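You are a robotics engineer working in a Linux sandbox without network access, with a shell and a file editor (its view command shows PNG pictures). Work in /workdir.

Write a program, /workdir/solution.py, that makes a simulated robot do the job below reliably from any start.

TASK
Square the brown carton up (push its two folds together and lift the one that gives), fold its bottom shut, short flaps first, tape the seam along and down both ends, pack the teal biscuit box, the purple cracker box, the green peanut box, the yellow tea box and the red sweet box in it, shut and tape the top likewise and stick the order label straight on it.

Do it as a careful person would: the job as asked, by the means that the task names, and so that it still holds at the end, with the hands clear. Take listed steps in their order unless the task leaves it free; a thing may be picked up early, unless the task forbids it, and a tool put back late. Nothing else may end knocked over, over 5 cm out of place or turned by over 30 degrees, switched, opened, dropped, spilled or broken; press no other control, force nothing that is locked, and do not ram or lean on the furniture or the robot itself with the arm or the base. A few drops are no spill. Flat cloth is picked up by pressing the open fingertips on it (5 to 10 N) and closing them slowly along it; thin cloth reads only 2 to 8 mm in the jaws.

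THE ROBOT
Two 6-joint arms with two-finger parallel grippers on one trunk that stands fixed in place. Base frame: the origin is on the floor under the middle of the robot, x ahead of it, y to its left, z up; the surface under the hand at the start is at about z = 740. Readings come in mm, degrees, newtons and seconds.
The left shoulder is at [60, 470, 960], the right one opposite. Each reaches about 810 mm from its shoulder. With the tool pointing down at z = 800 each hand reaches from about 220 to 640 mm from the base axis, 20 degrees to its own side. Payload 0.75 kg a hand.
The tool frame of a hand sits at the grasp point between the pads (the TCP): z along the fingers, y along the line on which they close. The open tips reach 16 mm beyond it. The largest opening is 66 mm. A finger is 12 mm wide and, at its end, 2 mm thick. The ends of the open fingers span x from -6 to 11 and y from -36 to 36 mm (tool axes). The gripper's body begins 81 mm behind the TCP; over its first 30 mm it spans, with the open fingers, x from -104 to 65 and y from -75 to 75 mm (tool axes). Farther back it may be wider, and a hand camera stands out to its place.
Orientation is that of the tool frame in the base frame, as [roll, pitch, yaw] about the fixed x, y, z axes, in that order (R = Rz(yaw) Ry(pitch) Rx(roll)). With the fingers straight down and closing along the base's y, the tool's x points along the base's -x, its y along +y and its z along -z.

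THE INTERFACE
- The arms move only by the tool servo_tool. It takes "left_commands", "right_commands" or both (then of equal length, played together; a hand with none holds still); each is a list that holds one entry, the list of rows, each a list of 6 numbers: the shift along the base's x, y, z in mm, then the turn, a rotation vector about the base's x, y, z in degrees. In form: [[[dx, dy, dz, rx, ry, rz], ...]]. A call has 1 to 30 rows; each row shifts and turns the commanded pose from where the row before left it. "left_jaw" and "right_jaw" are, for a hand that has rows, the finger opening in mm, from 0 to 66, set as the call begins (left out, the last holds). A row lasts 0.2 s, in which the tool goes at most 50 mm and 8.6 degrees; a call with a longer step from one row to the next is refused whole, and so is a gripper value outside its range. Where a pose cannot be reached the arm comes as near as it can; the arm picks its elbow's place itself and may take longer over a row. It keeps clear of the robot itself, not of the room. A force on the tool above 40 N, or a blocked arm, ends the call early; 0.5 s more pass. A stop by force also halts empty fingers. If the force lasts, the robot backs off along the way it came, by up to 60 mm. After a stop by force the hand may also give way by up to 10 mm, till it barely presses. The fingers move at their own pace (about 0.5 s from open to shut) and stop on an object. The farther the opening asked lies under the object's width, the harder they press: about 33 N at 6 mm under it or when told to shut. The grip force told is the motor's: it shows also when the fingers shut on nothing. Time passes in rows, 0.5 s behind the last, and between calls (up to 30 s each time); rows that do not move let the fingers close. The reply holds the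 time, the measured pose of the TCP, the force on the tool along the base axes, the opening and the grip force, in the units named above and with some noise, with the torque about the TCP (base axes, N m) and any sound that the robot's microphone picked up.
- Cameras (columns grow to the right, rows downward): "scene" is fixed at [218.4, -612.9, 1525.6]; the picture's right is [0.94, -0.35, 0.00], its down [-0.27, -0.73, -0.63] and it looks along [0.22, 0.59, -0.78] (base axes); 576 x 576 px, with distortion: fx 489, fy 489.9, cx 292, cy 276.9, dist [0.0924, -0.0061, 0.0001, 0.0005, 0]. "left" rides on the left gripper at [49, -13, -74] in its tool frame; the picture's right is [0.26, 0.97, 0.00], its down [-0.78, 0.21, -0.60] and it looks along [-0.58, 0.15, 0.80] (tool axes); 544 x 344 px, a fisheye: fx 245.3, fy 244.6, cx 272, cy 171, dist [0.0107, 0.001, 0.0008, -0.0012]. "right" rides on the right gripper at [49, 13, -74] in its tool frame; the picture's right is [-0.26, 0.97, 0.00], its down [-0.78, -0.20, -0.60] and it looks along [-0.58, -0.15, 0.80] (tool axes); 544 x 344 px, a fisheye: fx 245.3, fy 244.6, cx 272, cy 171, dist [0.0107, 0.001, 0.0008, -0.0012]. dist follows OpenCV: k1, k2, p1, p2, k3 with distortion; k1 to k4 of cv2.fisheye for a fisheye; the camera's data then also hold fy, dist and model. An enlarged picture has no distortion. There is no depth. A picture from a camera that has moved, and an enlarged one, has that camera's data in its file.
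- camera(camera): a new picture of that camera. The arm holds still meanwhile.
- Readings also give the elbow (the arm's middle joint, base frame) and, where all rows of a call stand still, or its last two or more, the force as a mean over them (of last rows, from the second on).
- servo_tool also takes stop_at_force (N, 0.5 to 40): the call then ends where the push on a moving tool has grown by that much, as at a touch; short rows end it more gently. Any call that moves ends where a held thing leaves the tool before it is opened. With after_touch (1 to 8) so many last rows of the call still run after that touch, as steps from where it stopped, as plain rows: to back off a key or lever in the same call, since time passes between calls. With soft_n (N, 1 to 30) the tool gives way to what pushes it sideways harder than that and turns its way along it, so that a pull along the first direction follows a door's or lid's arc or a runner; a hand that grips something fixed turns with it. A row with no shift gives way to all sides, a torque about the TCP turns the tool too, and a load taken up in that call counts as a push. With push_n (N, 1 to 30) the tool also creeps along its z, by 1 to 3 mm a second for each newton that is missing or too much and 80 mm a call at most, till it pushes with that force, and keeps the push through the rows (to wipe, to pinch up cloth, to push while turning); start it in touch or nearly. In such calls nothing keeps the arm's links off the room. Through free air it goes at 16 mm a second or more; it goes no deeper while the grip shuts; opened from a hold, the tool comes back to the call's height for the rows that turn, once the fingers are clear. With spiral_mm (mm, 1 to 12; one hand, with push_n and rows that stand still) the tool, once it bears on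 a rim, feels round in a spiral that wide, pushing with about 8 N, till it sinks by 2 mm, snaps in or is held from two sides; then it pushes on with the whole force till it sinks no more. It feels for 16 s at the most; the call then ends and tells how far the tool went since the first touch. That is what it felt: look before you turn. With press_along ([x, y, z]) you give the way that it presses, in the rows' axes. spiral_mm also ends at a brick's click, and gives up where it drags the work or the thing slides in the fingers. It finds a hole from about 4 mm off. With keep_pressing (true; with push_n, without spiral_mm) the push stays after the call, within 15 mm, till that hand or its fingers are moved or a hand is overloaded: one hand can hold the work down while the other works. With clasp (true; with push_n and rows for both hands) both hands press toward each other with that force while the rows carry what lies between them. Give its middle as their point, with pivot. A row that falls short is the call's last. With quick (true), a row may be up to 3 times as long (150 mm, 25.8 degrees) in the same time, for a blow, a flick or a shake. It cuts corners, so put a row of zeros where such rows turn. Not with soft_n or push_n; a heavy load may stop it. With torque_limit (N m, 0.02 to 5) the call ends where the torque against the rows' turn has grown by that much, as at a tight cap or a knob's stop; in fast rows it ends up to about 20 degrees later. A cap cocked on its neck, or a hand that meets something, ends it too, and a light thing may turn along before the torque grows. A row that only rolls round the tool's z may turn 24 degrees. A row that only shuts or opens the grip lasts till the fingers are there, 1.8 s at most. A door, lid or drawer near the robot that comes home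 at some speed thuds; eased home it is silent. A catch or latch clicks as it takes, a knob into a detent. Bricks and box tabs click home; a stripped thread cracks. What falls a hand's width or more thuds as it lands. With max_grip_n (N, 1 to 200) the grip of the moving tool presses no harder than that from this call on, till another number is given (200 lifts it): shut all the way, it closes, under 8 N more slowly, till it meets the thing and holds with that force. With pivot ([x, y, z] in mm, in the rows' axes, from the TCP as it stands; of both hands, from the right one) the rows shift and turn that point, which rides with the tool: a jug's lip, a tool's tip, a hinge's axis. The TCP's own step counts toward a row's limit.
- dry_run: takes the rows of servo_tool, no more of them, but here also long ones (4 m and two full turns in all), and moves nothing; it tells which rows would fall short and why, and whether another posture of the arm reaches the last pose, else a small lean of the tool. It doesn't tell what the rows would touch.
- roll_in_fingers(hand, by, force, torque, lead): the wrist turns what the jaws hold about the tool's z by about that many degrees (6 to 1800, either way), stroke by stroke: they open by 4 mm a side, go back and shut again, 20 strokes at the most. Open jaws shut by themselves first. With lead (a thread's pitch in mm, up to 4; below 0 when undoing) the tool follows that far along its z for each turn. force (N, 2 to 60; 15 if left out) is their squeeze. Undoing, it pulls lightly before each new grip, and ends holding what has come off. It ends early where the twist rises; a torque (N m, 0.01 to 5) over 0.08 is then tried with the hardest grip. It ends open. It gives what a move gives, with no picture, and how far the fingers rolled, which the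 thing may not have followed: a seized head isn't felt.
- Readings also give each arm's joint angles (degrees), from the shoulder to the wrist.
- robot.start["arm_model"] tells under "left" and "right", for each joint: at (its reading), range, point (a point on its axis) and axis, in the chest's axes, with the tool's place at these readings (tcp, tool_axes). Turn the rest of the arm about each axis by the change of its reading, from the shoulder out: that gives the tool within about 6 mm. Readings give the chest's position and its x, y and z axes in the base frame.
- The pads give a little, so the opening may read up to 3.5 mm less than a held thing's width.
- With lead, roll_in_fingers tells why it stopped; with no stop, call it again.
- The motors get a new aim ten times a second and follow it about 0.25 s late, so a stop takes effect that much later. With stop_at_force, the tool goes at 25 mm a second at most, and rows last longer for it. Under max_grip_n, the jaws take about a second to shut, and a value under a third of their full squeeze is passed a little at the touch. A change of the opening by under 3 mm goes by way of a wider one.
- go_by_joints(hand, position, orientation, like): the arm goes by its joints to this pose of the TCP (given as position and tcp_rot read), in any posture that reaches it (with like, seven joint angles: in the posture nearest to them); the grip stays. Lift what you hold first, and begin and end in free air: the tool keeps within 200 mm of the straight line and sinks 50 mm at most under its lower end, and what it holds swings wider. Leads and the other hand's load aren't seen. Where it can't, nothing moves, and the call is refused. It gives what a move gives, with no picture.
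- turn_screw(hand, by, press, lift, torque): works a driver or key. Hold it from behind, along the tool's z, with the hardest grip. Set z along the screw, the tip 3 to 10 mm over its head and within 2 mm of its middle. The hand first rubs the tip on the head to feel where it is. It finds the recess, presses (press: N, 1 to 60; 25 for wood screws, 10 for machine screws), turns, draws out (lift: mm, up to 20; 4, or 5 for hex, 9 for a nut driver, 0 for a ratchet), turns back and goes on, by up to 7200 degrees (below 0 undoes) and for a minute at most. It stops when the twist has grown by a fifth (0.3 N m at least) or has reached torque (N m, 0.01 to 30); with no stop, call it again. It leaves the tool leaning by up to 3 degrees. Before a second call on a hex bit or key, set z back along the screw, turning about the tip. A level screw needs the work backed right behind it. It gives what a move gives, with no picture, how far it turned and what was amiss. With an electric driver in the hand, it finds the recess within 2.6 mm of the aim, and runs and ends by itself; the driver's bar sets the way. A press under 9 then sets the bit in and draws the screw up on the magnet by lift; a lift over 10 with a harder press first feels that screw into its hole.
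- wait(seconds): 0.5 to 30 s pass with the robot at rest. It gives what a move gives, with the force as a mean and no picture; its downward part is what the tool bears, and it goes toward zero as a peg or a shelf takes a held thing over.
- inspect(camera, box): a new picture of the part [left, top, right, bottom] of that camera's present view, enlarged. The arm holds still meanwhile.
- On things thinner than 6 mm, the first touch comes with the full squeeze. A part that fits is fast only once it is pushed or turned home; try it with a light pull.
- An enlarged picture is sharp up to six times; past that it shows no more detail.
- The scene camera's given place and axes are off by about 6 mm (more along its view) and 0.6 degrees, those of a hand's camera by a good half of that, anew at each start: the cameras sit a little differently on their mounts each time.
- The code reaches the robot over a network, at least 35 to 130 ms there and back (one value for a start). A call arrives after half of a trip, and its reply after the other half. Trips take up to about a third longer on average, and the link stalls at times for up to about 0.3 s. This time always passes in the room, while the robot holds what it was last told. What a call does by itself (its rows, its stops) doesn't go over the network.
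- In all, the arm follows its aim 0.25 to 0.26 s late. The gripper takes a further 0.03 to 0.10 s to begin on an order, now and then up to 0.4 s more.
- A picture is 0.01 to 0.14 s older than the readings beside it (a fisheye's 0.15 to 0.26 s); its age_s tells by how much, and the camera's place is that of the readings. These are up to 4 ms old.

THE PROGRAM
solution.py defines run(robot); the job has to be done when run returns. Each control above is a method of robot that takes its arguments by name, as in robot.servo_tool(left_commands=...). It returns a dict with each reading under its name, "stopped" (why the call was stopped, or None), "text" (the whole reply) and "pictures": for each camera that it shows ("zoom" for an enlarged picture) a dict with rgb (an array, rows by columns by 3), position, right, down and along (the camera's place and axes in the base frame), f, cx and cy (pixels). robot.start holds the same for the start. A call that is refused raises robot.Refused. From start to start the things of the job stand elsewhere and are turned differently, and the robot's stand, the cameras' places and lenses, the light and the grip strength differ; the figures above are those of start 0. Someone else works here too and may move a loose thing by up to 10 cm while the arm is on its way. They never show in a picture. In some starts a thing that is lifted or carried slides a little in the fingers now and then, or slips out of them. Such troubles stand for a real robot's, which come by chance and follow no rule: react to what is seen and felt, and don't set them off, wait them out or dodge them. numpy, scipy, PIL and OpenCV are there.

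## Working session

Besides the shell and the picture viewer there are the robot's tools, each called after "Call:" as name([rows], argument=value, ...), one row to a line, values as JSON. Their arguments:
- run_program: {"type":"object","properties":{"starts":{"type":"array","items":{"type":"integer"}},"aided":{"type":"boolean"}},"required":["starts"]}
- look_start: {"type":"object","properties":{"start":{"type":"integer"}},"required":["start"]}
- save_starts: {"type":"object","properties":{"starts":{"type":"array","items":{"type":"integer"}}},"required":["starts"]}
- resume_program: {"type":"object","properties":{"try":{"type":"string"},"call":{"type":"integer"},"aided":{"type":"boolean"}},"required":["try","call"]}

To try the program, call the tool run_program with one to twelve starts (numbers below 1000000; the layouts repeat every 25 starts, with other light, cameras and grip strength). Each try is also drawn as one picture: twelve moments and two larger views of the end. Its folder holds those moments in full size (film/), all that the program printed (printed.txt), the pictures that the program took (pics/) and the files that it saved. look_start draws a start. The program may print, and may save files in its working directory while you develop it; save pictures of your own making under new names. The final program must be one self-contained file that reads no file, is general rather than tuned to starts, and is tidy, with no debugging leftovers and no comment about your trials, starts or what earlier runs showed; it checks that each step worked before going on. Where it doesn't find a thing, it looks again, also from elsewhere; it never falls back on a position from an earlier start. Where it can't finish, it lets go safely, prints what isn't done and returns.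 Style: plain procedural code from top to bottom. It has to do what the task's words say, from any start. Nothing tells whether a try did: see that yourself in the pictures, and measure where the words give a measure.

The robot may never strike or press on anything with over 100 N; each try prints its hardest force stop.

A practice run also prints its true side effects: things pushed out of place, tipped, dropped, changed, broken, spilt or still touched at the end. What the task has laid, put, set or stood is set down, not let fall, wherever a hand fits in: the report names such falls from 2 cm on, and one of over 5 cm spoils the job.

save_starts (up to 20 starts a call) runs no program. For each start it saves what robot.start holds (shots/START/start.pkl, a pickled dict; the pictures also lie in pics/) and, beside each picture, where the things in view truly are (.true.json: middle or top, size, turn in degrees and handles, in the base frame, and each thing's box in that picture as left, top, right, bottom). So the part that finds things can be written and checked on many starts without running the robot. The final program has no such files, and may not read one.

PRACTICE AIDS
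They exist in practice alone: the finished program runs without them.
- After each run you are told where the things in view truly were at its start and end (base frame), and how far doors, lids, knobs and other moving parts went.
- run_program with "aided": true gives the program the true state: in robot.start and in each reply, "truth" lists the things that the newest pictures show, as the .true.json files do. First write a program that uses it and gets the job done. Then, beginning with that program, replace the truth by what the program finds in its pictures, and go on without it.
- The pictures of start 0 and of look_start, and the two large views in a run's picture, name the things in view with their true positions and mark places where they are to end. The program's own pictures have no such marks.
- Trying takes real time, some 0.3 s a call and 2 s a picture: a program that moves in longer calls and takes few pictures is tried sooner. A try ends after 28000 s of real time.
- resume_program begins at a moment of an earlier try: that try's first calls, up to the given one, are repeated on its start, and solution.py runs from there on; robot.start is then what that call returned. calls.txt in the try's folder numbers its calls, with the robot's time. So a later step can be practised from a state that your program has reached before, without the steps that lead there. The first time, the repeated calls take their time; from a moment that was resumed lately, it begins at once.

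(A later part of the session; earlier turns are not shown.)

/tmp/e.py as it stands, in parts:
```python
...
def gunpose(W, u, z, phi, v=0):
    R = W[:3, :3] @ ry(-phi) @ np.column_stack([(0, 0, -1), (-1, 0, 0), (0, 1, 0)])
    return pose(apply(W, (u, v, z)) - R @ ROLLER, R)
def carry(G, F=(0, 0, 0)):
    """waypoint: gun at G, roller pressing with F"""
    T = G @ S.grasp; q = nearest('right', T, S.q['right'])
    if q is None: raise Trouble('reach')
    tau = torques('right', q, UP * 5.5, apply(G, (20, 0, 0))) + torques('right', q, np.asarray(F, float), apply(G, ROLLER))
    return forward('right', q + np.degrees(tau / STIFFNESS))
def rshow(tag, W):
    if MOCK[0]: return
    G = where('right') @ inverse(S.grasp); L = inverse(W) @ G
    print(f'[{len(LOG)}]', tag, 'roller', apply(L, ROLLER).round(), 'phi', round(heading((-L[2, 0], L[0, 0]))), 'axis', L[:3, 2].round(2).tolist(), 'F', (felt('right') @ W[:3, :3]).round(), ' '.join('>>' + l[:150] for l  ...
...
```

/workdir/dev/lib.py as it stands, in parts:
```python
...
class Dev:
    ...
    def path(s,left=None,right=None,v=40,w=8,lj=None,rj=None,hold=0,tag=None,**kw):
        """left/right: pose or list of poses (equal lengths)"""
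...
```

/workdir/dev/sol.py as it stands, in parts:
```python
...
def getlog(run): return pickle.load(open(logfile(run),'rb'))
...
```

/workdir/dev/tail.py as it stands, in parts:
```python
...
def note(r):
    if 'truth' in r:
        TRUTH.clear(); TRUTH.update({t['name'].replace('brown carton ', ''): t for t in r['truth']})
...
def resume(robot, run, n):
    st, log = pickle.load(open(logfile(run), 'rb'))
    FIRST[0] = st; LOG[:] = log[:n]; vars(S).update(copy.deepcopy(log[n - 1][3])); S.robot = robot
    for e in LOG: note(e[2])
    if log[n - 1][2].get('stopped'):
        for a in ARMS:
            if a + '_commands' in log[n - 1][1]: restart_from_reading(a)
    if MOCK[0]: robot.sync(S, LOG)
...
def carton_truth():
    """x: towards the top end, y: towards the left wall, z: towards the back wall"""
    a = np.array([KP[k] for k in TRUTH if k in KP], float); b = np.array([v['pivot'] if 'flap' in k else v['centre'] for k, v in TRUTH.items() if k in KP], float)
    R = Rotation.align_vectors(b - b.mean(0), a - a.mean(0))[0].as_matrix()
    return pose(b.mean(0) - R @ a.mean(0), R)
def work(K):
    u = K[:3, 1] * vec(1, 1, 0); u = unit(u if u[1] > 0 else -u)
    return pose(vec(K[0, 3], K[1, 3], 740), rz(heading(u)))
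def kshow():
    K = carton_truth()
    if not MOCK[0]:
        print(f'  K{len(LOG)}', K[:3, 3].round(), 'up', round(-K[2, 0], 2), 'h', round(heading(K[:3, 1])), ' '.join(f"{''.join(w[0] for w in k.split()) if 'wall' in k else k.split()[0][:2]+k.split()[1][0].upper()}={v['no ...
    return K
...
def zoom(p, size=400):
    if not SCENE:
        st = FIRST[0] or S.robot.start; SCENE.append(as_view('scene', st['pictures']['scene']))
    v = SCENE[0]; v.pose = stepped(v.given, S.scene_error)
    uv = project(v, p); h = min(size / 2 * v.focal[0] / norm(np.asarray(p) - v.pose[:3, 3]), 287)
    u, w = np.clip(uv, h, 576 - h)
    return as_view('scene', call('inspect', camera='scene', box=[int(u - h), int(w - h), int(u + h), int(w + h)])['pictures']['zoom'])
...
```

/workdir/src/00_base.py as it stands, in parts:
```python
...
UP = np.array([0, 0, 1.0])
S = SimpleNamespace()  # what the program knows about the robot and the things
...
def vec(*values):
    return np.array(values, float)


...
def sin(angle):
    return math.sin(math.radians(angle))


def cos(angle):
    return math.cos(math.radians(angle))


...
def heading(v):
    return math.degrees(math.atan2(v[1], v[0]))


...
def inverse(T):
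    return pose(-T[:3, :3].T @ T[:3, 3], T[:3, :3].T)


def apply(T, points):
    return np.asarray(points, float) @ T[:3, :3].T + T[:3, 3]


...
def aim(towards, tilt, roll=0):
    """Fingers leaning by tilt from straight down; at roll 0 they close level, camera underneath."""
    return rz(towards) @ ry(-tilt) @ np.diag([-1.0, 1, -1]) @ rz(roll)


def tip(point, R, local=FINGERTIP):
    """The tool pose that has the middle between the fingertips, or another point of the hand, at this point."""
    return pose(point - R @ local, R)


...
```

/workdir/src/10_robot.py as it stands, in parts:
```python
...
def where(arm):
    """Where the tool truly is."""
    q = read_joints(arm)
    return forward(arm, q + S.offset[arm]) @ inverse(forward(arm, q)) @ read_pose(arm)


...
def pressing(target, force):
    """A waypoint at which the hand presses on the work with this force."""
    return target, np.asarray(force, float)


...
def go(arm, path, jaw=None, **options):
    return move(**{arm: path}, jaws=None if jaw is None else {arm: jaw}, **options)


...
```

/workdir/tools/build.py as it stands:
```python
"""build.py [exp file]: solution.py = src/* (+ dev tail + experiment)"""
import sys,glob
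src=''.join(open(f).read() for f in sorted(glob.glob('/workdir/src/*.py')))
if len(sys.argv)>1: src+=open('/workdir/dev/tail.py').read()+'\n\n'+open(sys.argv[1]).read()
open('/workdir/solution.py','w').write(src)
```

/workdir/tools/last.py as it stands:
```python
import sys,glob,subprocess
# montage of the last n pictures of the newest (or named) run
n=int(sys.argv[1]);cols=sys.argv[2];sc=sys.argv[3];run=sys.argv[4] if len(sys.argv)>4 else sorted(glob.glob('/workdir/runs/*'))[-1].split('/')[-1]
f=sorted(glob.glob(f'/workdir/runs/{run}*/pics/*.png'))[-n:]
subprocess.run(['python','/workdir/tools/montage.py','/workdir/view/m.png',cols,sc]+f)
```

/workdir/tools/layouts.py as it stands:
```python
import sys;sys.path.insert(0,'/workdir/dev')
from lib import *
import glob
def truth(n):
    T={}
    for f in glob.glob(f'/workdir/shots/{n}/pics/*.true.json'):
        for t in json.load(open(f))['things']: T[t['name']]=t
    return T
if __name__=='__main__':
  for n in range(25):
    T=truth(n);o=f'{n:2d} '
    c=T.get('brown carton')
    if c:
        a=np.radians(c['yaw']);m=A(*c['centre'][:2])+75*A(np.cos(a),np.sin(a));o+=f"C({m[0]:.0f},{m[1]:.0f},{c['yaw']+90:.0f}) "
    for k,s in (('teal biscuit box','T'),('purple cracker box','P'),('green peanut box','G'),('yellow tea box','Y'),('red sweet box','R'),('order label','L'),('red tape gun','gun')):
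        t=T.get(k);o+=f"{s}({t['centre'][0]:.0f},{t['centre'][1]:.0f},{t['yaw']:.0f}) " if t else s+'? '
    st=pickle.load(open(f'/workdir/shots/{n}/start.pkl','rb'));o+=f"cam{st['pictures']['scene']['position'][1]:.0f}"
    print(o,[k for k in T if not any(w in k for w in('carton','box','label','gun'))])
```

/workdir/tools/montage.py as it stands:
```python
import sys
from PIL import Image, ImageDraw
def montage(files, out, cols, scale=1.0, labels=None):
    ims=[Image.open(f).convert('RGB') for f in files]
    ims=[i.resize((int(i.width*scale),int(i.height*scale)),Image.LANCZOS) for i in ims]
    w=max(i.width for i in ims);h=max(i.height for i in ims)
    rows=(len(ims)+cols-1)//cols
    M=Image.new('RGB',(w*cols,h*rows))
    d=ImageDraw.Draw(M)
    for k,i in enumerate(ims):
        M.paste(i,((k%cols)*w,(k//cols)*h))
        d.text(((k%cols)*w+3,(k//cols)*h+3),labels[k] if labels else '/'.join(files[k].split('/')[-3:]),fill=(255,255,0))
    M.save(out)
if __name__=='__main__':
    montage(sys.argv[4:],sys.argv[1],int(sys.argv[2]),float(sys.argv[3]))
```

View /workdir/view/m.png

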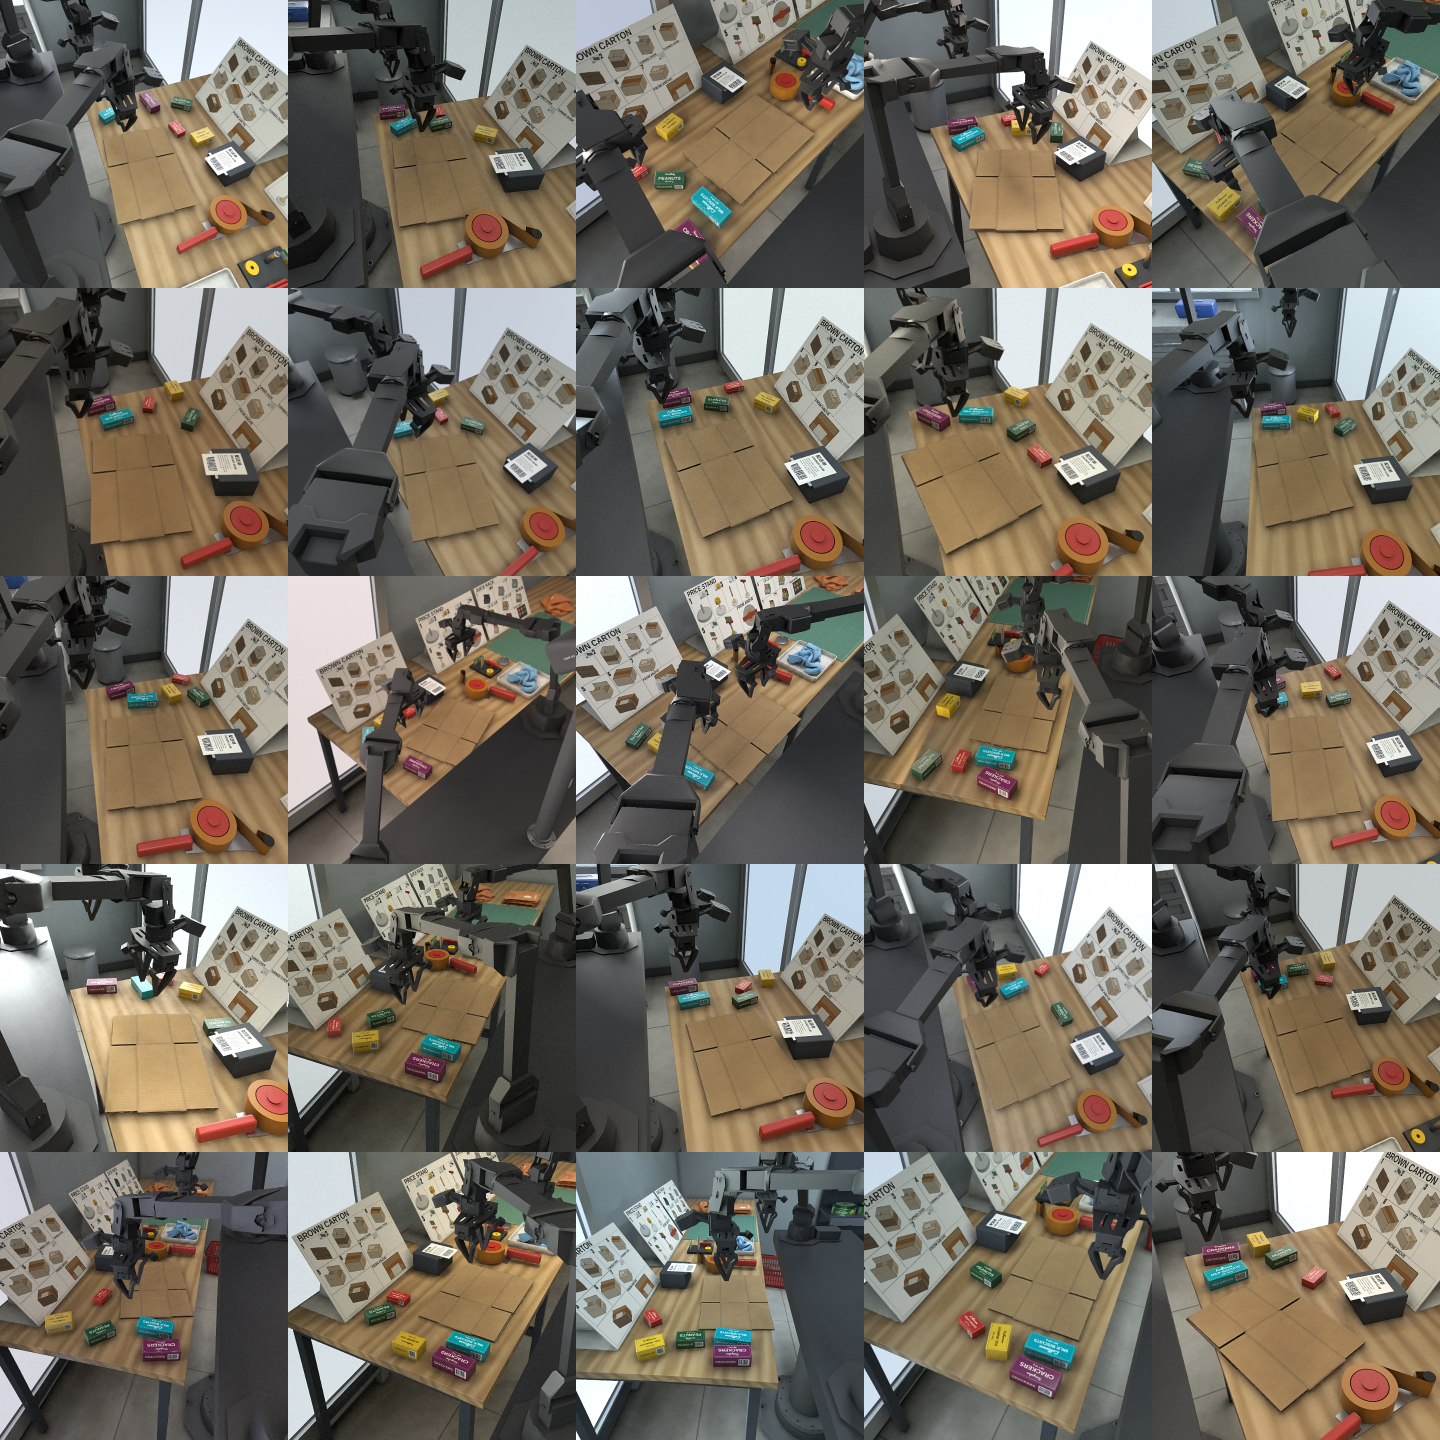

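```bash
cd /workdir
cat > exp/tape4.py <<'E'
def run(robot):
    resume(robot, '047', 128)
    W = work(kshow()); h = heading(W[:3, 0]); U = W[:3, 0]
    go('right', [carry(gunpose(W, -135, 130, 8)), carry(gunpose(W, -125.5, 130, 8), U * 8)], speed=4, hold=3); rshow('touch', W); kshow()
    go('right', carry(gunpose(W, -125.5, 150, 8), U * 8), speed=5); rshow('up8', W); kshow()
    if 'rip' not in S.reading['text']:
        go('right', [carry(gunpose(W, -140, 150, 8)), carry(gunpose(W, -140, 130, 40)), carry(gunpose(W, -125.5, 130, 40), U * 6)], speed=8, hold=3); rshow('touch40', W); kshow()
        go('right', carry(gunpose(W, -125.5, 150, 40), U * 6), speed=5); rshow('up40', W); kshow(); phi = 40
    else: phi = 8
    go('right', carry(gunpose(W, -125.5, 187, phi), U * 6), speed=6); rshow('up', W); kshow()
    go('right', [carry(gunpose(W, -113.5 - 12 * cos(a), 189 + 12 * sin(a), phi), (U * cos(a) - UP * sin(a)) * 5) for a in (30, 60, 90)] + [carry(gunpose(W, -90, 201, phi), -UP * 7)], speed=6); rshow('over', W); kshow()
    go('right', carry(gunpose(W, 15, 201, 0), -UP * 8), speed=10); rshow('mid', W); kshow()
    def back(u, z, t): return tip(apply(W, (u, 0, z)), aim(h + 180, t))
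    go('left', [back(82, 215, 48), back(150, 230, 40), back(150, 60, 45)], speed=20)
    go('left', back(113, 50, 45), speed=10)
    go('left', pressing(back(45, 50, 45), -U * 4), speed=8); W = work(kshow()); rshow('pushed', W); h = heading(W[:3, 0]); U = W[:3, 0]
    go('left', [back(170, 60, 40), back(220, 200, 30), vec(20, -20, 130, 0, 60, 0)]); W = work(kshow())
    go('right', carry(gunpose(W, 100, 201, -50), -UP * 7), speed=8, turn=5); rshow('end', W); W = work(kshow()); U = W[:3, 0]
    for a in (0, 30, 60, 90):
        go('right', carry(gunpose(W, 113.5 + 12 * sin(a), 189 + 12 * cos(a), -50), -U * sin(a) * 1.0 - UP * cos(a) * 6), speed=4); rshow('round', W); W = work(kshow())
    for z in (175, 160, 145):
        go('right', carry(gunpose(W, 125.5, z, -50), -U * 1.0), speed=5); rshow('down', W); W = work(kshow())
    zoom(apply(W, (80, 0, 170)), 380)
E
cat exp/common.py exp/tape4.py > /tmp/e.py; python tools/build.py /tmp/e.py; timeout 100 python tools/mock2.py
```

```text
!! call 137 left margin 22 q5 7 jump 38 [  64.6   28.3  115.4 -149.9   11.5  152.9] [299.8  12.1 816.7]
!! call 140 left margin 33 q5 6 jump 66 [ 20.9 -20.9 130.4  -4.1  61.4   1.1] [310.9 387.4 965.1]Traceback (most recent call last):
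  File "/workdir/tools/mock2.py", line 36, in <module>
    R=Robot();g['run'](R);print('mock ok, time',round(R.t),'calls',R.n)
              ~~~~~~~~^^^
  File "/workdir/solution.py", line 692, in run
    go('right', carry(gunpose(W, 100, 201, -50), -UP * 7), speed=8, turn=5); rshow('end', W); W = work(kshow()); U = W[:3, 0]
                ~~~~~^^^^^^^^^^^^^^^^^^^^^^^^^^^^^^^^^^^^
  File "/workdir/solution.py", line 662, in carry
    if q is None: raise Trouble('reach')
                  ^^^^^^^^^^^^^^^^^^^^^^
Trouble: reach
```

```bash
cd /workdir; sed -i "s/back(150, 230, 40), back(150, 60, 45)\]/back(150, 230, 35), back(150, 60, 28)]/; s/back(113, 50, 45)/back(113, 50, 28)/; s/back(45, 50, 45), -U \* 4/back(40, 50, 30), -U * 2/; s/back(170, 60, 40), back(220, 200, 30)/back(170, 60, 30), back(220, 200, 20)/" exp/tape4.py; cat exp/common.py exp/tape4.py > /tmp/e.py; python tools/build.py /tmp/e.py; timeout 100 python tools/mock2.py 2>&1 | grep -v '^ '
```

```text
Traceback (most recent call last):
Trouble: reach
```

Call:
resume_program(try="047_start2", call=128, aided=true)

```text
start 2: the program ran to its end; ended at 256 s after 18 calls; force stops 0; side effects: tape gun is still touched; picture: runs/050_start2/film.png
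truly, at the start (base frame, mm): brown carton middle [434.0, 50.0, 742.0], turned -90.0 degrees; teal biscuit box middle [359.0, 225.0, 758.0], turned 2.0 degrees; brown carton inside top [384.0, 50.0, 818.0], turned -90.0 degrees; purple cracker box middle [319.0, 326.0, 760.0], turned 175.0 degrees; green peanut box middle [509.0, 253.0, 757.0], turned -135.0 degrees; yellow tea box middle [667.0, 123.0, 761.0], turned 96.0 degrees; red sweet box middle [606.0, 313.0, 753.0], turned -93.0 degrees; order label middle [649.0, -145.0, 815.0], turned -90.0 degrees; brown carton back bottom flap middle [340.0, -100.0, 751.0], turned to 0.0 degrees (shut 90.0, open 0.0); brown carton front bottom flap middle [340.0, 50.0, 742.0], turned to 0.0 degrees (shut 90.0, open 0.0); brown carton back wall middle [434.0, -100.0, 751.0], turned to 178.0 degrees (shut 90.0, open 0.0); brown carton left bottom flap middle [344.0, 85.0, 748.0], turned to 0.0 degrees (shut 90.0, open 0.0); brown carton left wall middle [434.0, 85.0, 748.0], turned to 2.0 degrees (shut 90.0, open 0.0); brown carton back top flap middle [528.0, -100.0, 751.0], turned to 0.0 degrees (shut 90.0, open 0.0); brown carton front top flap middle [528.0, 50.0, 742.0], turned to 0.0 degrees (shut 90.0, open 0.0); brown carton left top flap middle [524.0, 85.0, 748.0], turned to 0.0 degrees (shut 90.0, open 0.0)
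truly, at the end (base frame, mm): brown carton middle [371.0, -214.0, 871.0], turned -54.0 degrees; teal biscuit box middle [356.0, 227.0, 758.0], turned 3.0 degrees; brown carton inside top [433.0, -169.0, 921.0], turned -54.0 degrees; purple cracker box middle [319.0, 326.0, 760.0], turned 175.0 degrees; green peanut box middle [509.0, 253.0, 757.0], turned -135.0 degrees; yellow tea box middle [667.0, 123.0, 761.0], turned 96.0 degrees; red sweet box middle [606.0, 313.0, 753.0], turned -93.0 degrees; order label middle [649.0, -145.0, 815.0], turned -90.0 degrees; red tape gun middle [307.0, -13.0, 1012.0], turned -67.0 degrees; brown carton left bottom flap middle [390.0, -112.0, 923.0], turned to 89.7 degrees (shut 90.0, open 0.0); brown carton left wall middle [368.0, -81.0, 871.0], turned to 88.0 degrees (shut 90.0, open 0.0); brown carton front bottom flap middle [402.0, -192.0, 927.0], turned to 90.0 degrees (shut 90.0, open 0.0); brown carton back bottom flap middle [467.0, -150.0, 927.0], turned to 90.0 degrees (shut 90.0, open 0.0); brown carton left top flap middle [369.0, -81.0, 782.0], turned to 0.9 degrees (shut 90.0, open 0.0); brown carton back wall middle [498.0, -127.0, 871.0], turned to 92.0 degrees (shut 90.0, open 0.0); brown carton right bottom flap middle [479.0, -230.0, 919.0], turned to 95.9 degrees (shut 90.0, open 0.0)
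truly, parts that move: brown carton back bottom flap turns from 90 (shut) to 0 (open) degrees: 0 at the start, 0 to 90.5 on the way, 90 at the end; brown carton front bottom flap turns from 90 (shut) to 0 (open) degrees: 0 at the start, 0 to 90.5 on the way, 90 at the end; brown carton back wall turns from 90 (shut) to 0 (open) degrees: 178 at the start, 90.7 to 178 on the way, 92 at the end; brown carton left bottom flap turns from 90 (shut) to 0 (open) degrees: 0 at the start, 0 to 93.5 on the way, 89.7 at the end; brown carton left wall turns from 90 (shut) to 0 (open) degrees: 2 at the start, 2 to 89.3 on the way, 88 at the end; brown carton back top flap turns from 90 (shut) to 0 (open) degrees: 0 at the start, 0 to 1.8 on the way, 0.9 at the end; brown carton front top flap turns from 90 (shut) to 0 (open) degrees: 0 at the start, -0.7 to 0 on the way, -0.5 at the end; brown carton left top flap turns from 90 (shut) to 0 (open) degrees: 0 at the start, 0 to 6.4 on the way, 0.9 at the end
  K128 [ 399. -112.  871.] up 1.0 h 125 baB=90 bw=92 frB=90 leB=92 riB=96
[129] touch roller [-106.   -3.  135.] phi 9 axis [-0.03, 1.0, -0.01] F [-8. -9. -4.] >>heard: rip
  K129 [ 400. -112.  871.] up 1.0 h 125 baB=90 bw=92 frB=90 leB=92 riB=96
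[130] up8 roller [-105.   -2.  153.] phi 9 axis [-0.03, 1.0, -0.01] F [ -6.  -2. -10.] 
  K130 [ 399. -111.  872.] up 1.0 h 125 baB=90 bw=92 frB=90 leB=92 riB=96
[131] up roller [-105.   -3.  191.] phi 9 axis [-0.03, 1.0, -0.01] F [ -4.  -0. -10.] >>heard: rip
  K131 [ 398. -111.  873.] up 1.0 h 124 baB=90 bw=92 frB=90 leB=92 riB=96
[132] over roller [-118.    2.  195.] phi 5 axis [-0.01, 1.0, -0.01] F [ -7. -11.   4.] >>heard: rip
  K132 [ 399. -112.  871.] up 1.0 h 125 baB=90 bw=92 frB=90 leB=92 riB=96
[133] mid roller [ 12.  -3. 203.] phi 0 axis [0.01, 1.0, -0.0] F [-3.  7.  0.] >>heard: snap
  K133 [ 399. -112.  871.] up 1.0 h 124 baB=90 bw=92 frB=90 leB=92 riB=96
  K136 [ 436. -170.  871.] up 1.0 h 125 bw=92 frB=90 leB=91 leT=6
[136] pushed roller [ 65.  -8. 203.] phi -2 axis [0.01, 1.0, -0.01] F [-5.  5.  3.] 
  K137 [ 437. -169.  871.] up 1.0 h 126 baB=90 bw=92 frB=90 leB=90 riB=96
[138] end roller [103.   2. 197.] phi -49 axis [0.0, 1.0, 0.01] F [-12.  11.  -5.] 
  K138 [ 434. -171.  871.] up 1.0 h 126 baB=90 bw=92 frB=90 leB=90 riB=96
[139] round roller [119.   1. 194.] phi -49 axis [0.01, 1.0, -0.01] F [-12.  11.  -8.] 
  K139 [ 434. -171.  871.] up 1.0 h 126 baB=90 bw=92 frB=90 leB=90 riB=96
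[140] round roller [123.  -1. 193.] phi -49 axis [0.02, 1.0, -0.01] F [-13.  12.  -9.] 
  K140 [ 434. -171.  871.] up 1.0 h 126 baB=90 bw=92 frB=90 leB=90 riB=96
[141] round roller [125.  -2. 194.] phi -49 axis [0.02, 1.0, -0.01] F [-5.  6. -5.] 
  K141 [ 434. -171.  871.] up 1.0 h 126 baB=90 bw=92 frB=90 leB=90 riB=96
[142] round roller [122.  -3. 193.] phi -50 axis [0.01, 1.0, -0.01] F [ 4. -5.  0.] 
  K142 [ 434. -171.  871.] up 1.0 h 126 baB=90 bw=92 frB=90 leB=90 riB=96
[143] down roller [121.  -3. 175.] phi -50 axis [0.01, 1.0, -0.01] F [ 15. -15.  -3.] 
  K143 [ 434. -171.  871.] up 1.0 h 126 baB=90 bw=92 frB=90 leB=90 riB=96
[144] down roller [122.  -3. 163.] phi -50 axis [0.01, 1.0, -0.01] F [ 12. -12.  -2.] 
  K144 [ 434. -171.  871.] up 1.0 h 126 baB=90 bw=92 frB=90 leB=90 riB=96
[145] down roller [122.  -4. 143.] phi -50 axis [0.01, 1.0, -0.01] F [ 12. -11.  -3.] 
  K145 [ 434. -171.  871.] up 1.0 h 126 baB=90 bw=92 frB=90 leB=90 riB=96
```

```bash
cd /workdir; cat > /tmp/t.py <<'E'
import sys; sys.path.insert(0,'/workdir/dev')
from sol import *
exec(open('/workdir/exp/common.py').read())
st,log=getlog(sys.argv[1])
for n,(name,kw,r,s) in enumerate(log):
    note(r)
    if n+1>=int(sys.argv[2]) and name=='servo_tool':
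        vars(S).update(s); W=work(carton_truth())
        g=[t for t in r['truth'] if 'gun' in t['name']]
        G=where('right')@inverse(S.grasp)
        print(n+1,'w',r['right_gripper_width'],r['right_grasp_force'],'M',(np.array(r['right_moment'])@W[:3,:3]).round(2).tolist(),r.get('heard'),'model c',apply(inverse(W),G[:3,3]),[ (apply(inverse(W),t['centre']), t.get('yaw'),t.get('tilt'),{k:v for k,v in t.items() if k not in('name','centre','yaw','tilt','size')}) for t in g])
E
python /tmp/t.py 050_start2 124; python tools/last.py 1 1 1
```

```text
124 w 21.8 26.8 M [-0.17, 0.05, -0.04] None model c [-276.    11.2  368. ] [(array([-267.6,   11.4,  365. ]), -41.0, 89, {'foot_top_z': [941.0, 1269.0], 'handles': [[512.0, -314.0, 1191.0]]})]
125 w 21.8 27.1 M [-0.18, 0.1, -0.1] None model c [-233.7   -1.3  352.8] [(array([-224.8,   -2.3,  351. ]), 122.0, 90, {'foot_top_z': [930.0, 1252.0], 'handles': [[526.0, -294.0, 1186.0]]})]
128 w 21.8 26.9 M [0.09, -0.23, 0.09] None model c [-207.1   -1.9  277.9] [(array([-207. ,   -1.2,  278. ]), 125.0, 90, {'foot_top_z': [857.0, 1179.0], 'handles': [[516.0, -279.0, 1113.0]]})]
129 w 23.3 27.3 M [-0.03, 0.9, 0.04] rip model c [-178.    -2.9  267.5] [(array([-183. ,   -2.7,  268. ]), 121.0, 90, {'foot_top_z': [851.0, 1164.0], 'handles': [[498.0, -251.0, 1102.0]]})]
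130 w 23.3 27.3 M [-0.17, 0.94, -0.09] None model c [-177.9   -4.2  285.1] [(array([-182.7,   -3.2,  285. ]), 126.0, 90, {'foot_top_z': [869.0, 1182.0], 'handles': [[498.0, -249.0, 1120.0]]})]
131 w 23.0 27.4 M [-0.24, 0.49, -0.05] rip model c [-178.9   -4.1  323.1] [(array([-183.3,   -3.4,  323. ]), 124.0, 90, {'foot_top_z': [907.0, 1220.0], 'handles': [[498.0, -250.0, 1158.0]]})]
132 w 21.8 27.6 M [0.07, 0.34, 0.12] rip model c [-180.6    1.9  332. ] [(array([-180.5,    2.2,  330. ]), 126.0, 90, {'foot_top_z': [913.0, 1228.0], 'handles': [[494.0, -253.0, 1165.0]]})]
133 w 21.6 27.4 M [-0.18, -0.35, 0.04] snap model c [-38.2  -2.6 344.7] [(array([-36.4,   6.3, 341. ]), -154.0, 84, {'foot_top_z': [925.0, 1238.0], 'handles': [[412.0, -127.0, 1175.0]]})]
134 w 21.6 27.1 M [-0.14, -0.31, 0.05] None model c [-37.8  -3.2 344.9] [(array([-36.1,   5.9, 341. ]), -154.0, 84, {'foot_top_z': [925.0, 1238.0], 'handles': [[413.0, -127.0, 1175.0]]})]
135 w 21.6 26.8 M [-0.12, -0.22, 0.03] None model c [-37.8  -3.1 344.9] [(array([-36.1,   5.9, 341. ]), -154.0, 84, {'foot_top_z': [925.0, 1238.0], 'handles': [[413.0, -127.0, 1175.0]]})]
136 w 21.8 26.6 M [0.04, 0.2, 0.04] None model c [ 20.2  -6.7 346.6] [(array([ 21.2,   2.8, 344. ]), -127.0, 84, {'foot_top_z': [926.0, 1242.0], 'handles': [[418.0, -131.0, 1176.0]]})]
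137 w 21.6 27.0 M [0.0, -0.14, -0.03] None model c [ 30.3  -4.8 345.6] [(array([ 31.5,   3.8, 343. ]), -141.0, 83, {'foot_top_z': [926.0, 1239.0], 'handles': [[413.0, -125.0, 1175.0]]})]
138 w 21.8 26.6 M [-0.02, -0.11, 0.16] None model c [177.9  -1.7 327.6] [(array([180.9,  11.7, 329. ]), -68.0, 82, {'foot_top_z': [922.0, 1217.0], 'handles': [[285.0, 46.0, 1114.0]]})]
139 w 21.6 27.3 M [-0.25, -0.23, 0.16] None model c [192.8   0.7 324.5] [(array([196.2,  14.2, 325. ]), -68.0, 84, {'foot_top_z': [914.0, 1215.0], 'handles': [[275.0, 55.0, 1113.0]]})]
140 w 21.6 26.9 M [-0.18, -0.4, 0.15] None model c [196.1  -0.6 324. ] [(array([200. ,  12.7, 324. ]), -68.0, 84, {'foot_top_z': [913.0, 1214.0], 'handles': [[274.0, 59.0, 1112.0]]})]
141 w 21.6 27.2 M [0.05, -0.36, -0.14] None model c [199.1  -1.9 324.3] [(array([202.3,  12.3, 324. ]), -68.0, 84, {'foot_top_z': [914.0, 1214.0], 'handles': [[273.0, 62.0, 1112.0]]})]
142 w 21.6 26.7 M [0.15, -0.34, -0.17] None model c [198.2  -2.5 323. ] [(array([201.1,  10.7, 323. ]), -67.0, 84, {'foot_top_z': [914.0, 1212.0], 'handles': [[274.0, 62.0, 1110.0]]})]
143 w 21.6 27.4 M [0.04, -0.34, -0.21] None model c [198.3  -2.8 304.1] [(array([201.1,  10.7, 304. ]), -68.0, 84, {'foot_top_z': [896.0, 1192.0], 'handles': [[274.0, 62.0, 1090.0]]})]
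144 w 21.6 26.8 M [0.05, -0.25, -0.2] None model c [198.5  -2.6 292.5] [(array([202.5,  10.9, 292. ]), -67.0, 84, {'foot_top_z': [884.0, 1181.0], 'handles': [[273.0, 62.0, 1079.0]]})]
145 w 21.6 26.8 M [0.08, -0.32, -0.21] None model c [198.9  -2.9 272.5] [(array([202.5,  10.9, 272. ]), -67.0, 84, {'foot_top_z': [864.0, 1161.0], 'handles': [[273.0, 62.0, 1058.0]]})]
```

View /workdir/runs/050_start2/film.png

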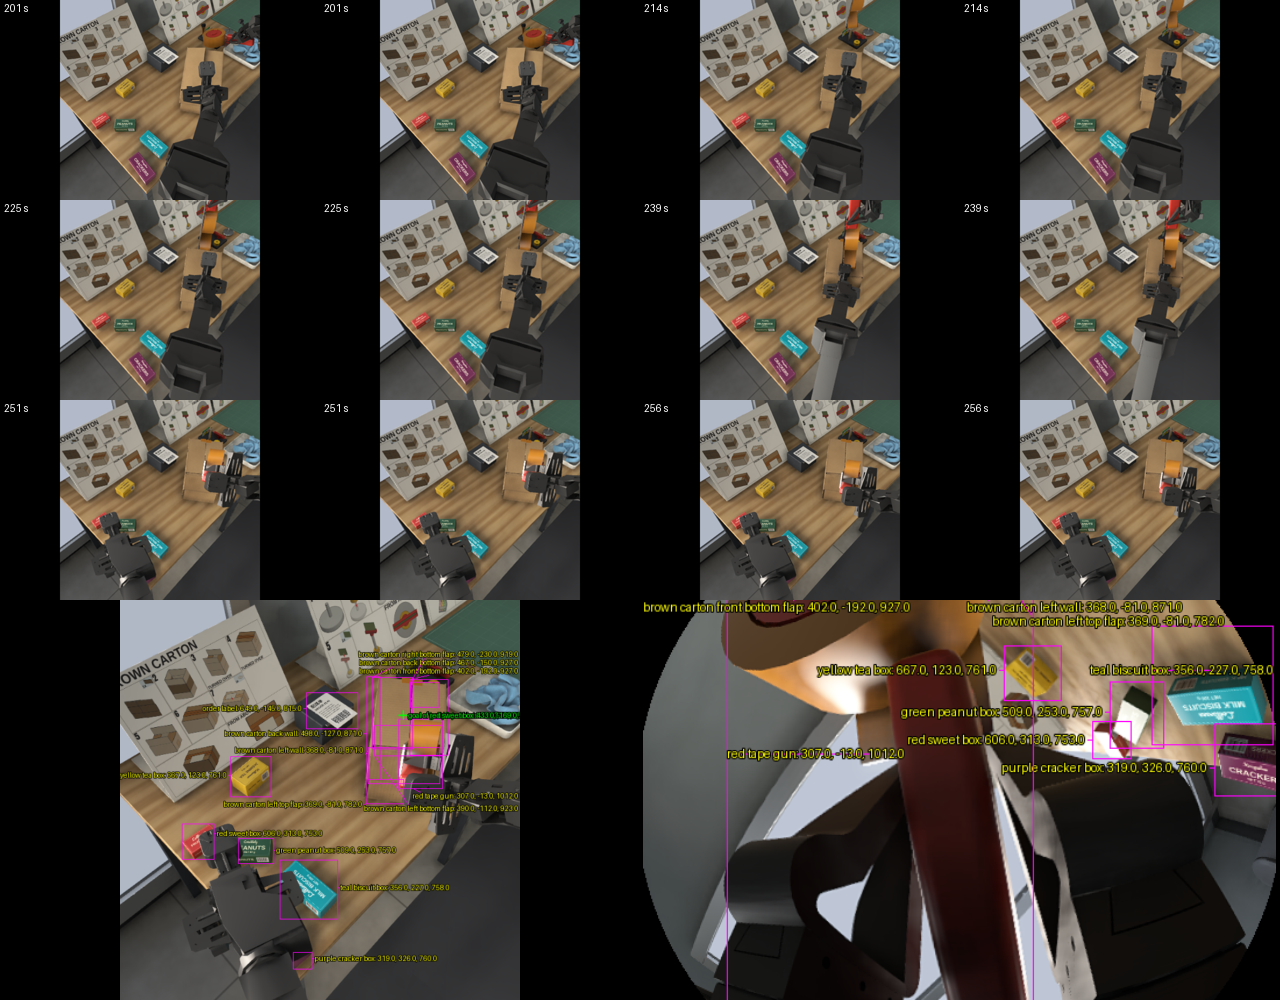

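```bash
cd /workdir; ls runs/050_start2/pics runs/050_start2/film; python tools/montage.py view/m.png 2 1 runs/050_start2/pics/*zoom.png runs/050_start2/film/06*.png
```

```text
runs/050_start2/film:
00_201s.png
01_201s.png
02_214s.png
03_214s.png
04_225s.png
05_225s.png
06_239s.png
07_239s.png
08_251s.png
09_251s.png
10_256s.png
11_256s.png

runs/050_start2/pics:
199_zoom.json
199_zoom.png
```

View /workdir/view/m.png

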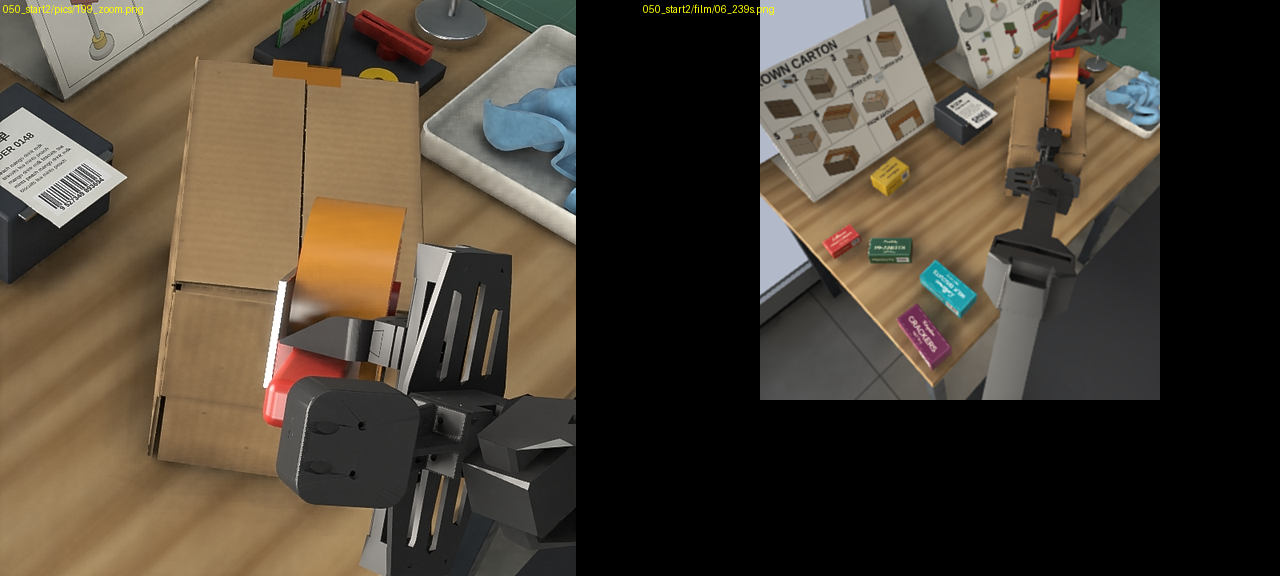

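```bash
cd /workdir
grep -n "def handpts" -A62 dev/lib.py; sed -n '/^def check_rows/,/^def gshow/p' dev/tail.py; python tools/layouts.py
```

```text
291:def handpts(T,jaw=0,skip=24): return ap(T,np.vstack([BODY,fingers(jaw,skip)]))
292-def boxdist(P,T,half):
293-    q=np.abs((P-T[:3,3])@T[:3,:3])-half
294-    return (np.linalg.norm(np.maximum(q,0),axis=1)+np.minimum(q.max(1),0)).min()
295-def panels(W,base,short=(0,0),long=(0,0)):
296-    """walls (solid) and upper flaps of a standing carton; base = height of the walls' lower edge; angles (+,-) side"""
297-    B=[(W@pose((0,0,(base+111)/2)),A(113.5,78.5,(base+111)/2))]
298-    for s,a,b in zip((1,-1),short,long):
299-        B.append((W@pose((s*111.75,0,base+107),ry(-s*a))@pose((0,0,38)),A(2,73,38)))
300-        B.append((W@pose((0,s*76.75,base+111),rx(s*b))@pose((0,0,38)),A(112,2,38)))
301-    return B
302-def clear(P,boxes): return min(boxdist(P,*b) for b in boxes)
303-from scipy.spatial import cKDTree
304-def gap(P,Q): return cKDTree(P).query(Q)[0].min()
305-HI[4]=112
306-def transit(d,arm,T,jaw=None,flip=False,step=7,**kw):
307-    q0=ik_near(arm,d.cmd[arm],joints(d.r,arm));q1=ik(arm,T,flip)
308-    Ts=jpath(arm,q0,q1,step)
309-    zmin=min(handpts(U,0,0)[:,2].min() for U in Ts)
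310-    print('  transit',arm,q0,q1,'zmin',round(zmin))
311-    return d.go(arm,Ts,jaw=jaw,**kw)
312-MOCK=[False]
313-_kshow=kshow
314-def kshow(d,expect=None):
315-    if MOCK[0]:
316-        if expect is not None: d.K=expect
317-        return getattr(d,'K',None) if hasattr(d,'K') else carton_truth(d)
318-    K=carton_truth(d);print(f'  K{d.n}',K[:3,3].round(),'up',round(-K[2,0],2),'h',round(heading(K[:3,1])),end='');d.truth.pop('brown carton',0);d.carton();return K
319-def carton(s):
320-    t=s.truth;print(' ',' '.join(f"{''.join(w[0] for w in k.split()) if 'wall' in k else k.split()[0][:2]+k.split()[1][0].upper()}={v['now']:.0f}" for k,v in sorted(t.items(),key=lambda kv:kv[0].split()[1:][:1]+[kv[0]]) if 'now' in v and ('wall' in k and k[0]=='b' or 'flap' in k and abs(v['now'])>2.5)))
321-Dev.carton=carton
322-WORLD=[]
323-def world(*B): WORLD[:]=[b for x in B for b in x]
def check_rows(n, seq, jaw):
    sys.path.insert(0, '/workdir/dev'); import lib
    T = {a: [forward(a, q + S.offset[a]) for q in seq[a]] for a in ARMS}
    for a in ARMS:
        if WORLD and len(T[a]) > 1:
            c = [lib.clear(lib.handpts(U, jaw[a], 40), WORLD) for U in T[a]]
            if min(c) < 8: print(f'   call {n} {a} clearance {min(c):.0f} at row {np.argmin(c)}/{len(c) - 1}')
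    g = min(lib.gap(*[lib.handpts(T[a][min(i, len(T[a]) - 1)], jaw[a], 0) for a in ARMS]) for i in range(max(map(len, T.values()))))
    if g < 20: print(f'   call {n} hands gap {g:.0f}')
def world(W, base, short=(0, 0), long=(0, 0)):
    sys.path.insert(0, '/workdir/dev'); import lib
    WORLD[:] = lib.panels(W, base, short, long)
def gun_truth():
    t = TRUTH['red tape gun']; c = vec(*t['centre']); v = c - vec(*t['handles'][0]); y = where('right')[:3, 1]
    if 'grasp' in vars(S): y = y * np.sign(S.grasp[1, 1])
    x = unit(v - y * (v @ y))
    return pose(c, np.column_stack([x, y, np.cross(x, y)]))
def gshow():
 0 T(352,155,19) P(529,162,99) G(664,102,141) Y(649,-109,5) R(580,-25,99) L(644,-261,-85) gun? cam-613 []
 1 C(413,-286,-5) T(369,-20,25) P(334,86,175) G(510,-49,5) Y(657,-172,141) R(533,33,83) L(638,-373,-99) gun? cam-825 []
 2 C(434,-25,0) T(359,225,2) P(319,326,175) G(509,253,-135) Y(667,123,96) R(606,313,-93) L(649,-145,-90) gun? cam458 []
 3 T(356,-28,18) P(362,61,-8) G(672,-112,-117) Y(564,-43,-19) R(552,37,2) L(630,-308,-77) gun(551,-589,-5) cam-1153 []
 4 C(434,25,0) T(359,275,2) P(364,355,-2) G(639,344,-152) Y(481,369,-87) R(689,211,157) L(649,-95,-90) gun(473,-266,2) cam544 []
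 5 C(383,-106,-10) T(389,160,6) P(345,254,7) G(648,76,-133) Y(648,248,-89) R(528,206,63) L(629,-179,-106) gun? cam-602 []
 6 T(393,70,-13) P(328,170,4) G(627,-53,126) Y(592,155,-180) R(543,64,-89) L(630,-317,-87) gun? cam-565 []
 7 C(418,-88,4) T(335,173,-3) P(362,275,-2) G(498,191,152) Y(671,126,123) R(597,271,-180) L(622,-222,-89) gun? cam-607 []
 8 T(464,193,-23) P(323,226,-56) G(581,68,-159) Y(635,245,123) R(586,-61,-78) L(637,-191,-85) gun? cam-652 []
 9 C(407,-25,7) T(353,225,-7) P(343,319,6) G(630,161,37) Y(490,261,147) R(606,283,104) L(639,-126,-88) gun? cam-579 []
10 C(426,-36,-6) T(469,217,171) P(397,302,12) G(693,186,-75) Y(591,227,100) R(668,325,143) L(633,-108,-98) gun? cam-570 []
11 C(370,-229,17) T(579,72,140) P(319,36,12) G(425,104,97) Y(612,-44,-84) R(576,-176,-95) L(585,-325,-91) gun(424,-522,14) cam732 []
12 C(361,-142,-1) T(362,116,13) P(422,207,167) G(627,143,106) Y(529,117,-172) R(556,-36,-58) L(616,-258,-90) gun? cam362 []
13 C(420,-234,1) T(435,18,0) P(403,111,-15) G(631,95,-106) Y(668,-180,-98) R(536,52,-91) L(626,-325,-97) gun? cam780 []
14 T(354,167,-3) P(379,253,11) G(602,85,175) Y(520,167,166) R(653,234,-80) L(619,-205,-97) gun? cam-504 []
15 T(457,67,92) P(316,122,-16) G(604,-235,168) Y(613,-31,-46) R(563,96,-36) L(565,-354,-92) gun? cam-817 []
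16 C(374,-82,2) T(328,166,-4) P(336,263,1) G(578,98,-130) Y(555,230,33) R(694,200,122) L(640,-134,-93) gun? cam967 []
17 C(442,-221,3) T(351,69,5) P(324,168,4) G(540,26,15) Y(672,147,80) R(564,116,43) L(627,-228,-97) gun? cam-801 []
18 C(403,-179,5) T(491,66,-167) P(349,131,-76) G(626,-112,-84) Y(490,165,-5) R(650,136,30) L(634,-298,-85) gun? cam-579 []
19 C(475,-162,-3) T(411,126,-3) P(399,203,3) G(538,171,-10) Y(681,170,80) R(621,71,-33) L(683,-130,-103) gun? cam-620 []
20 C(429,-68,17) T(365,171,0) P(330,254,16) G(532,234,44) Y(677,227,30) R(600,54,-101) L(633,-195,-83) gun? cam703 []
21 C(434,-25,0) T(359,225,2) P(364,305,-2) G(668,220,57) Y(504,305,2) R(667,115,4) L(649,-145,-90) gun? cam1001 []
22 C(382,-10,4) T(378,231,-5) P(378,304,4) G(512,245,8) Y(625,290,-154) R(668,145,130) L(618,-134,-91) gun? cam798 []
23 C(434,-175,0) T(359,75,2) P(364,155,-2) G(628,-102,165) Y(481,104,106) R(574,81,153) L(649,-295,-90) gun? cam532 []
24 C(390,-89,20) T(341,154,7) P(356,260,-9) G(518,176,12) Y(475,263,-90) R(567,47,31) L(634,-106,-97) gun? cam-683 []
```

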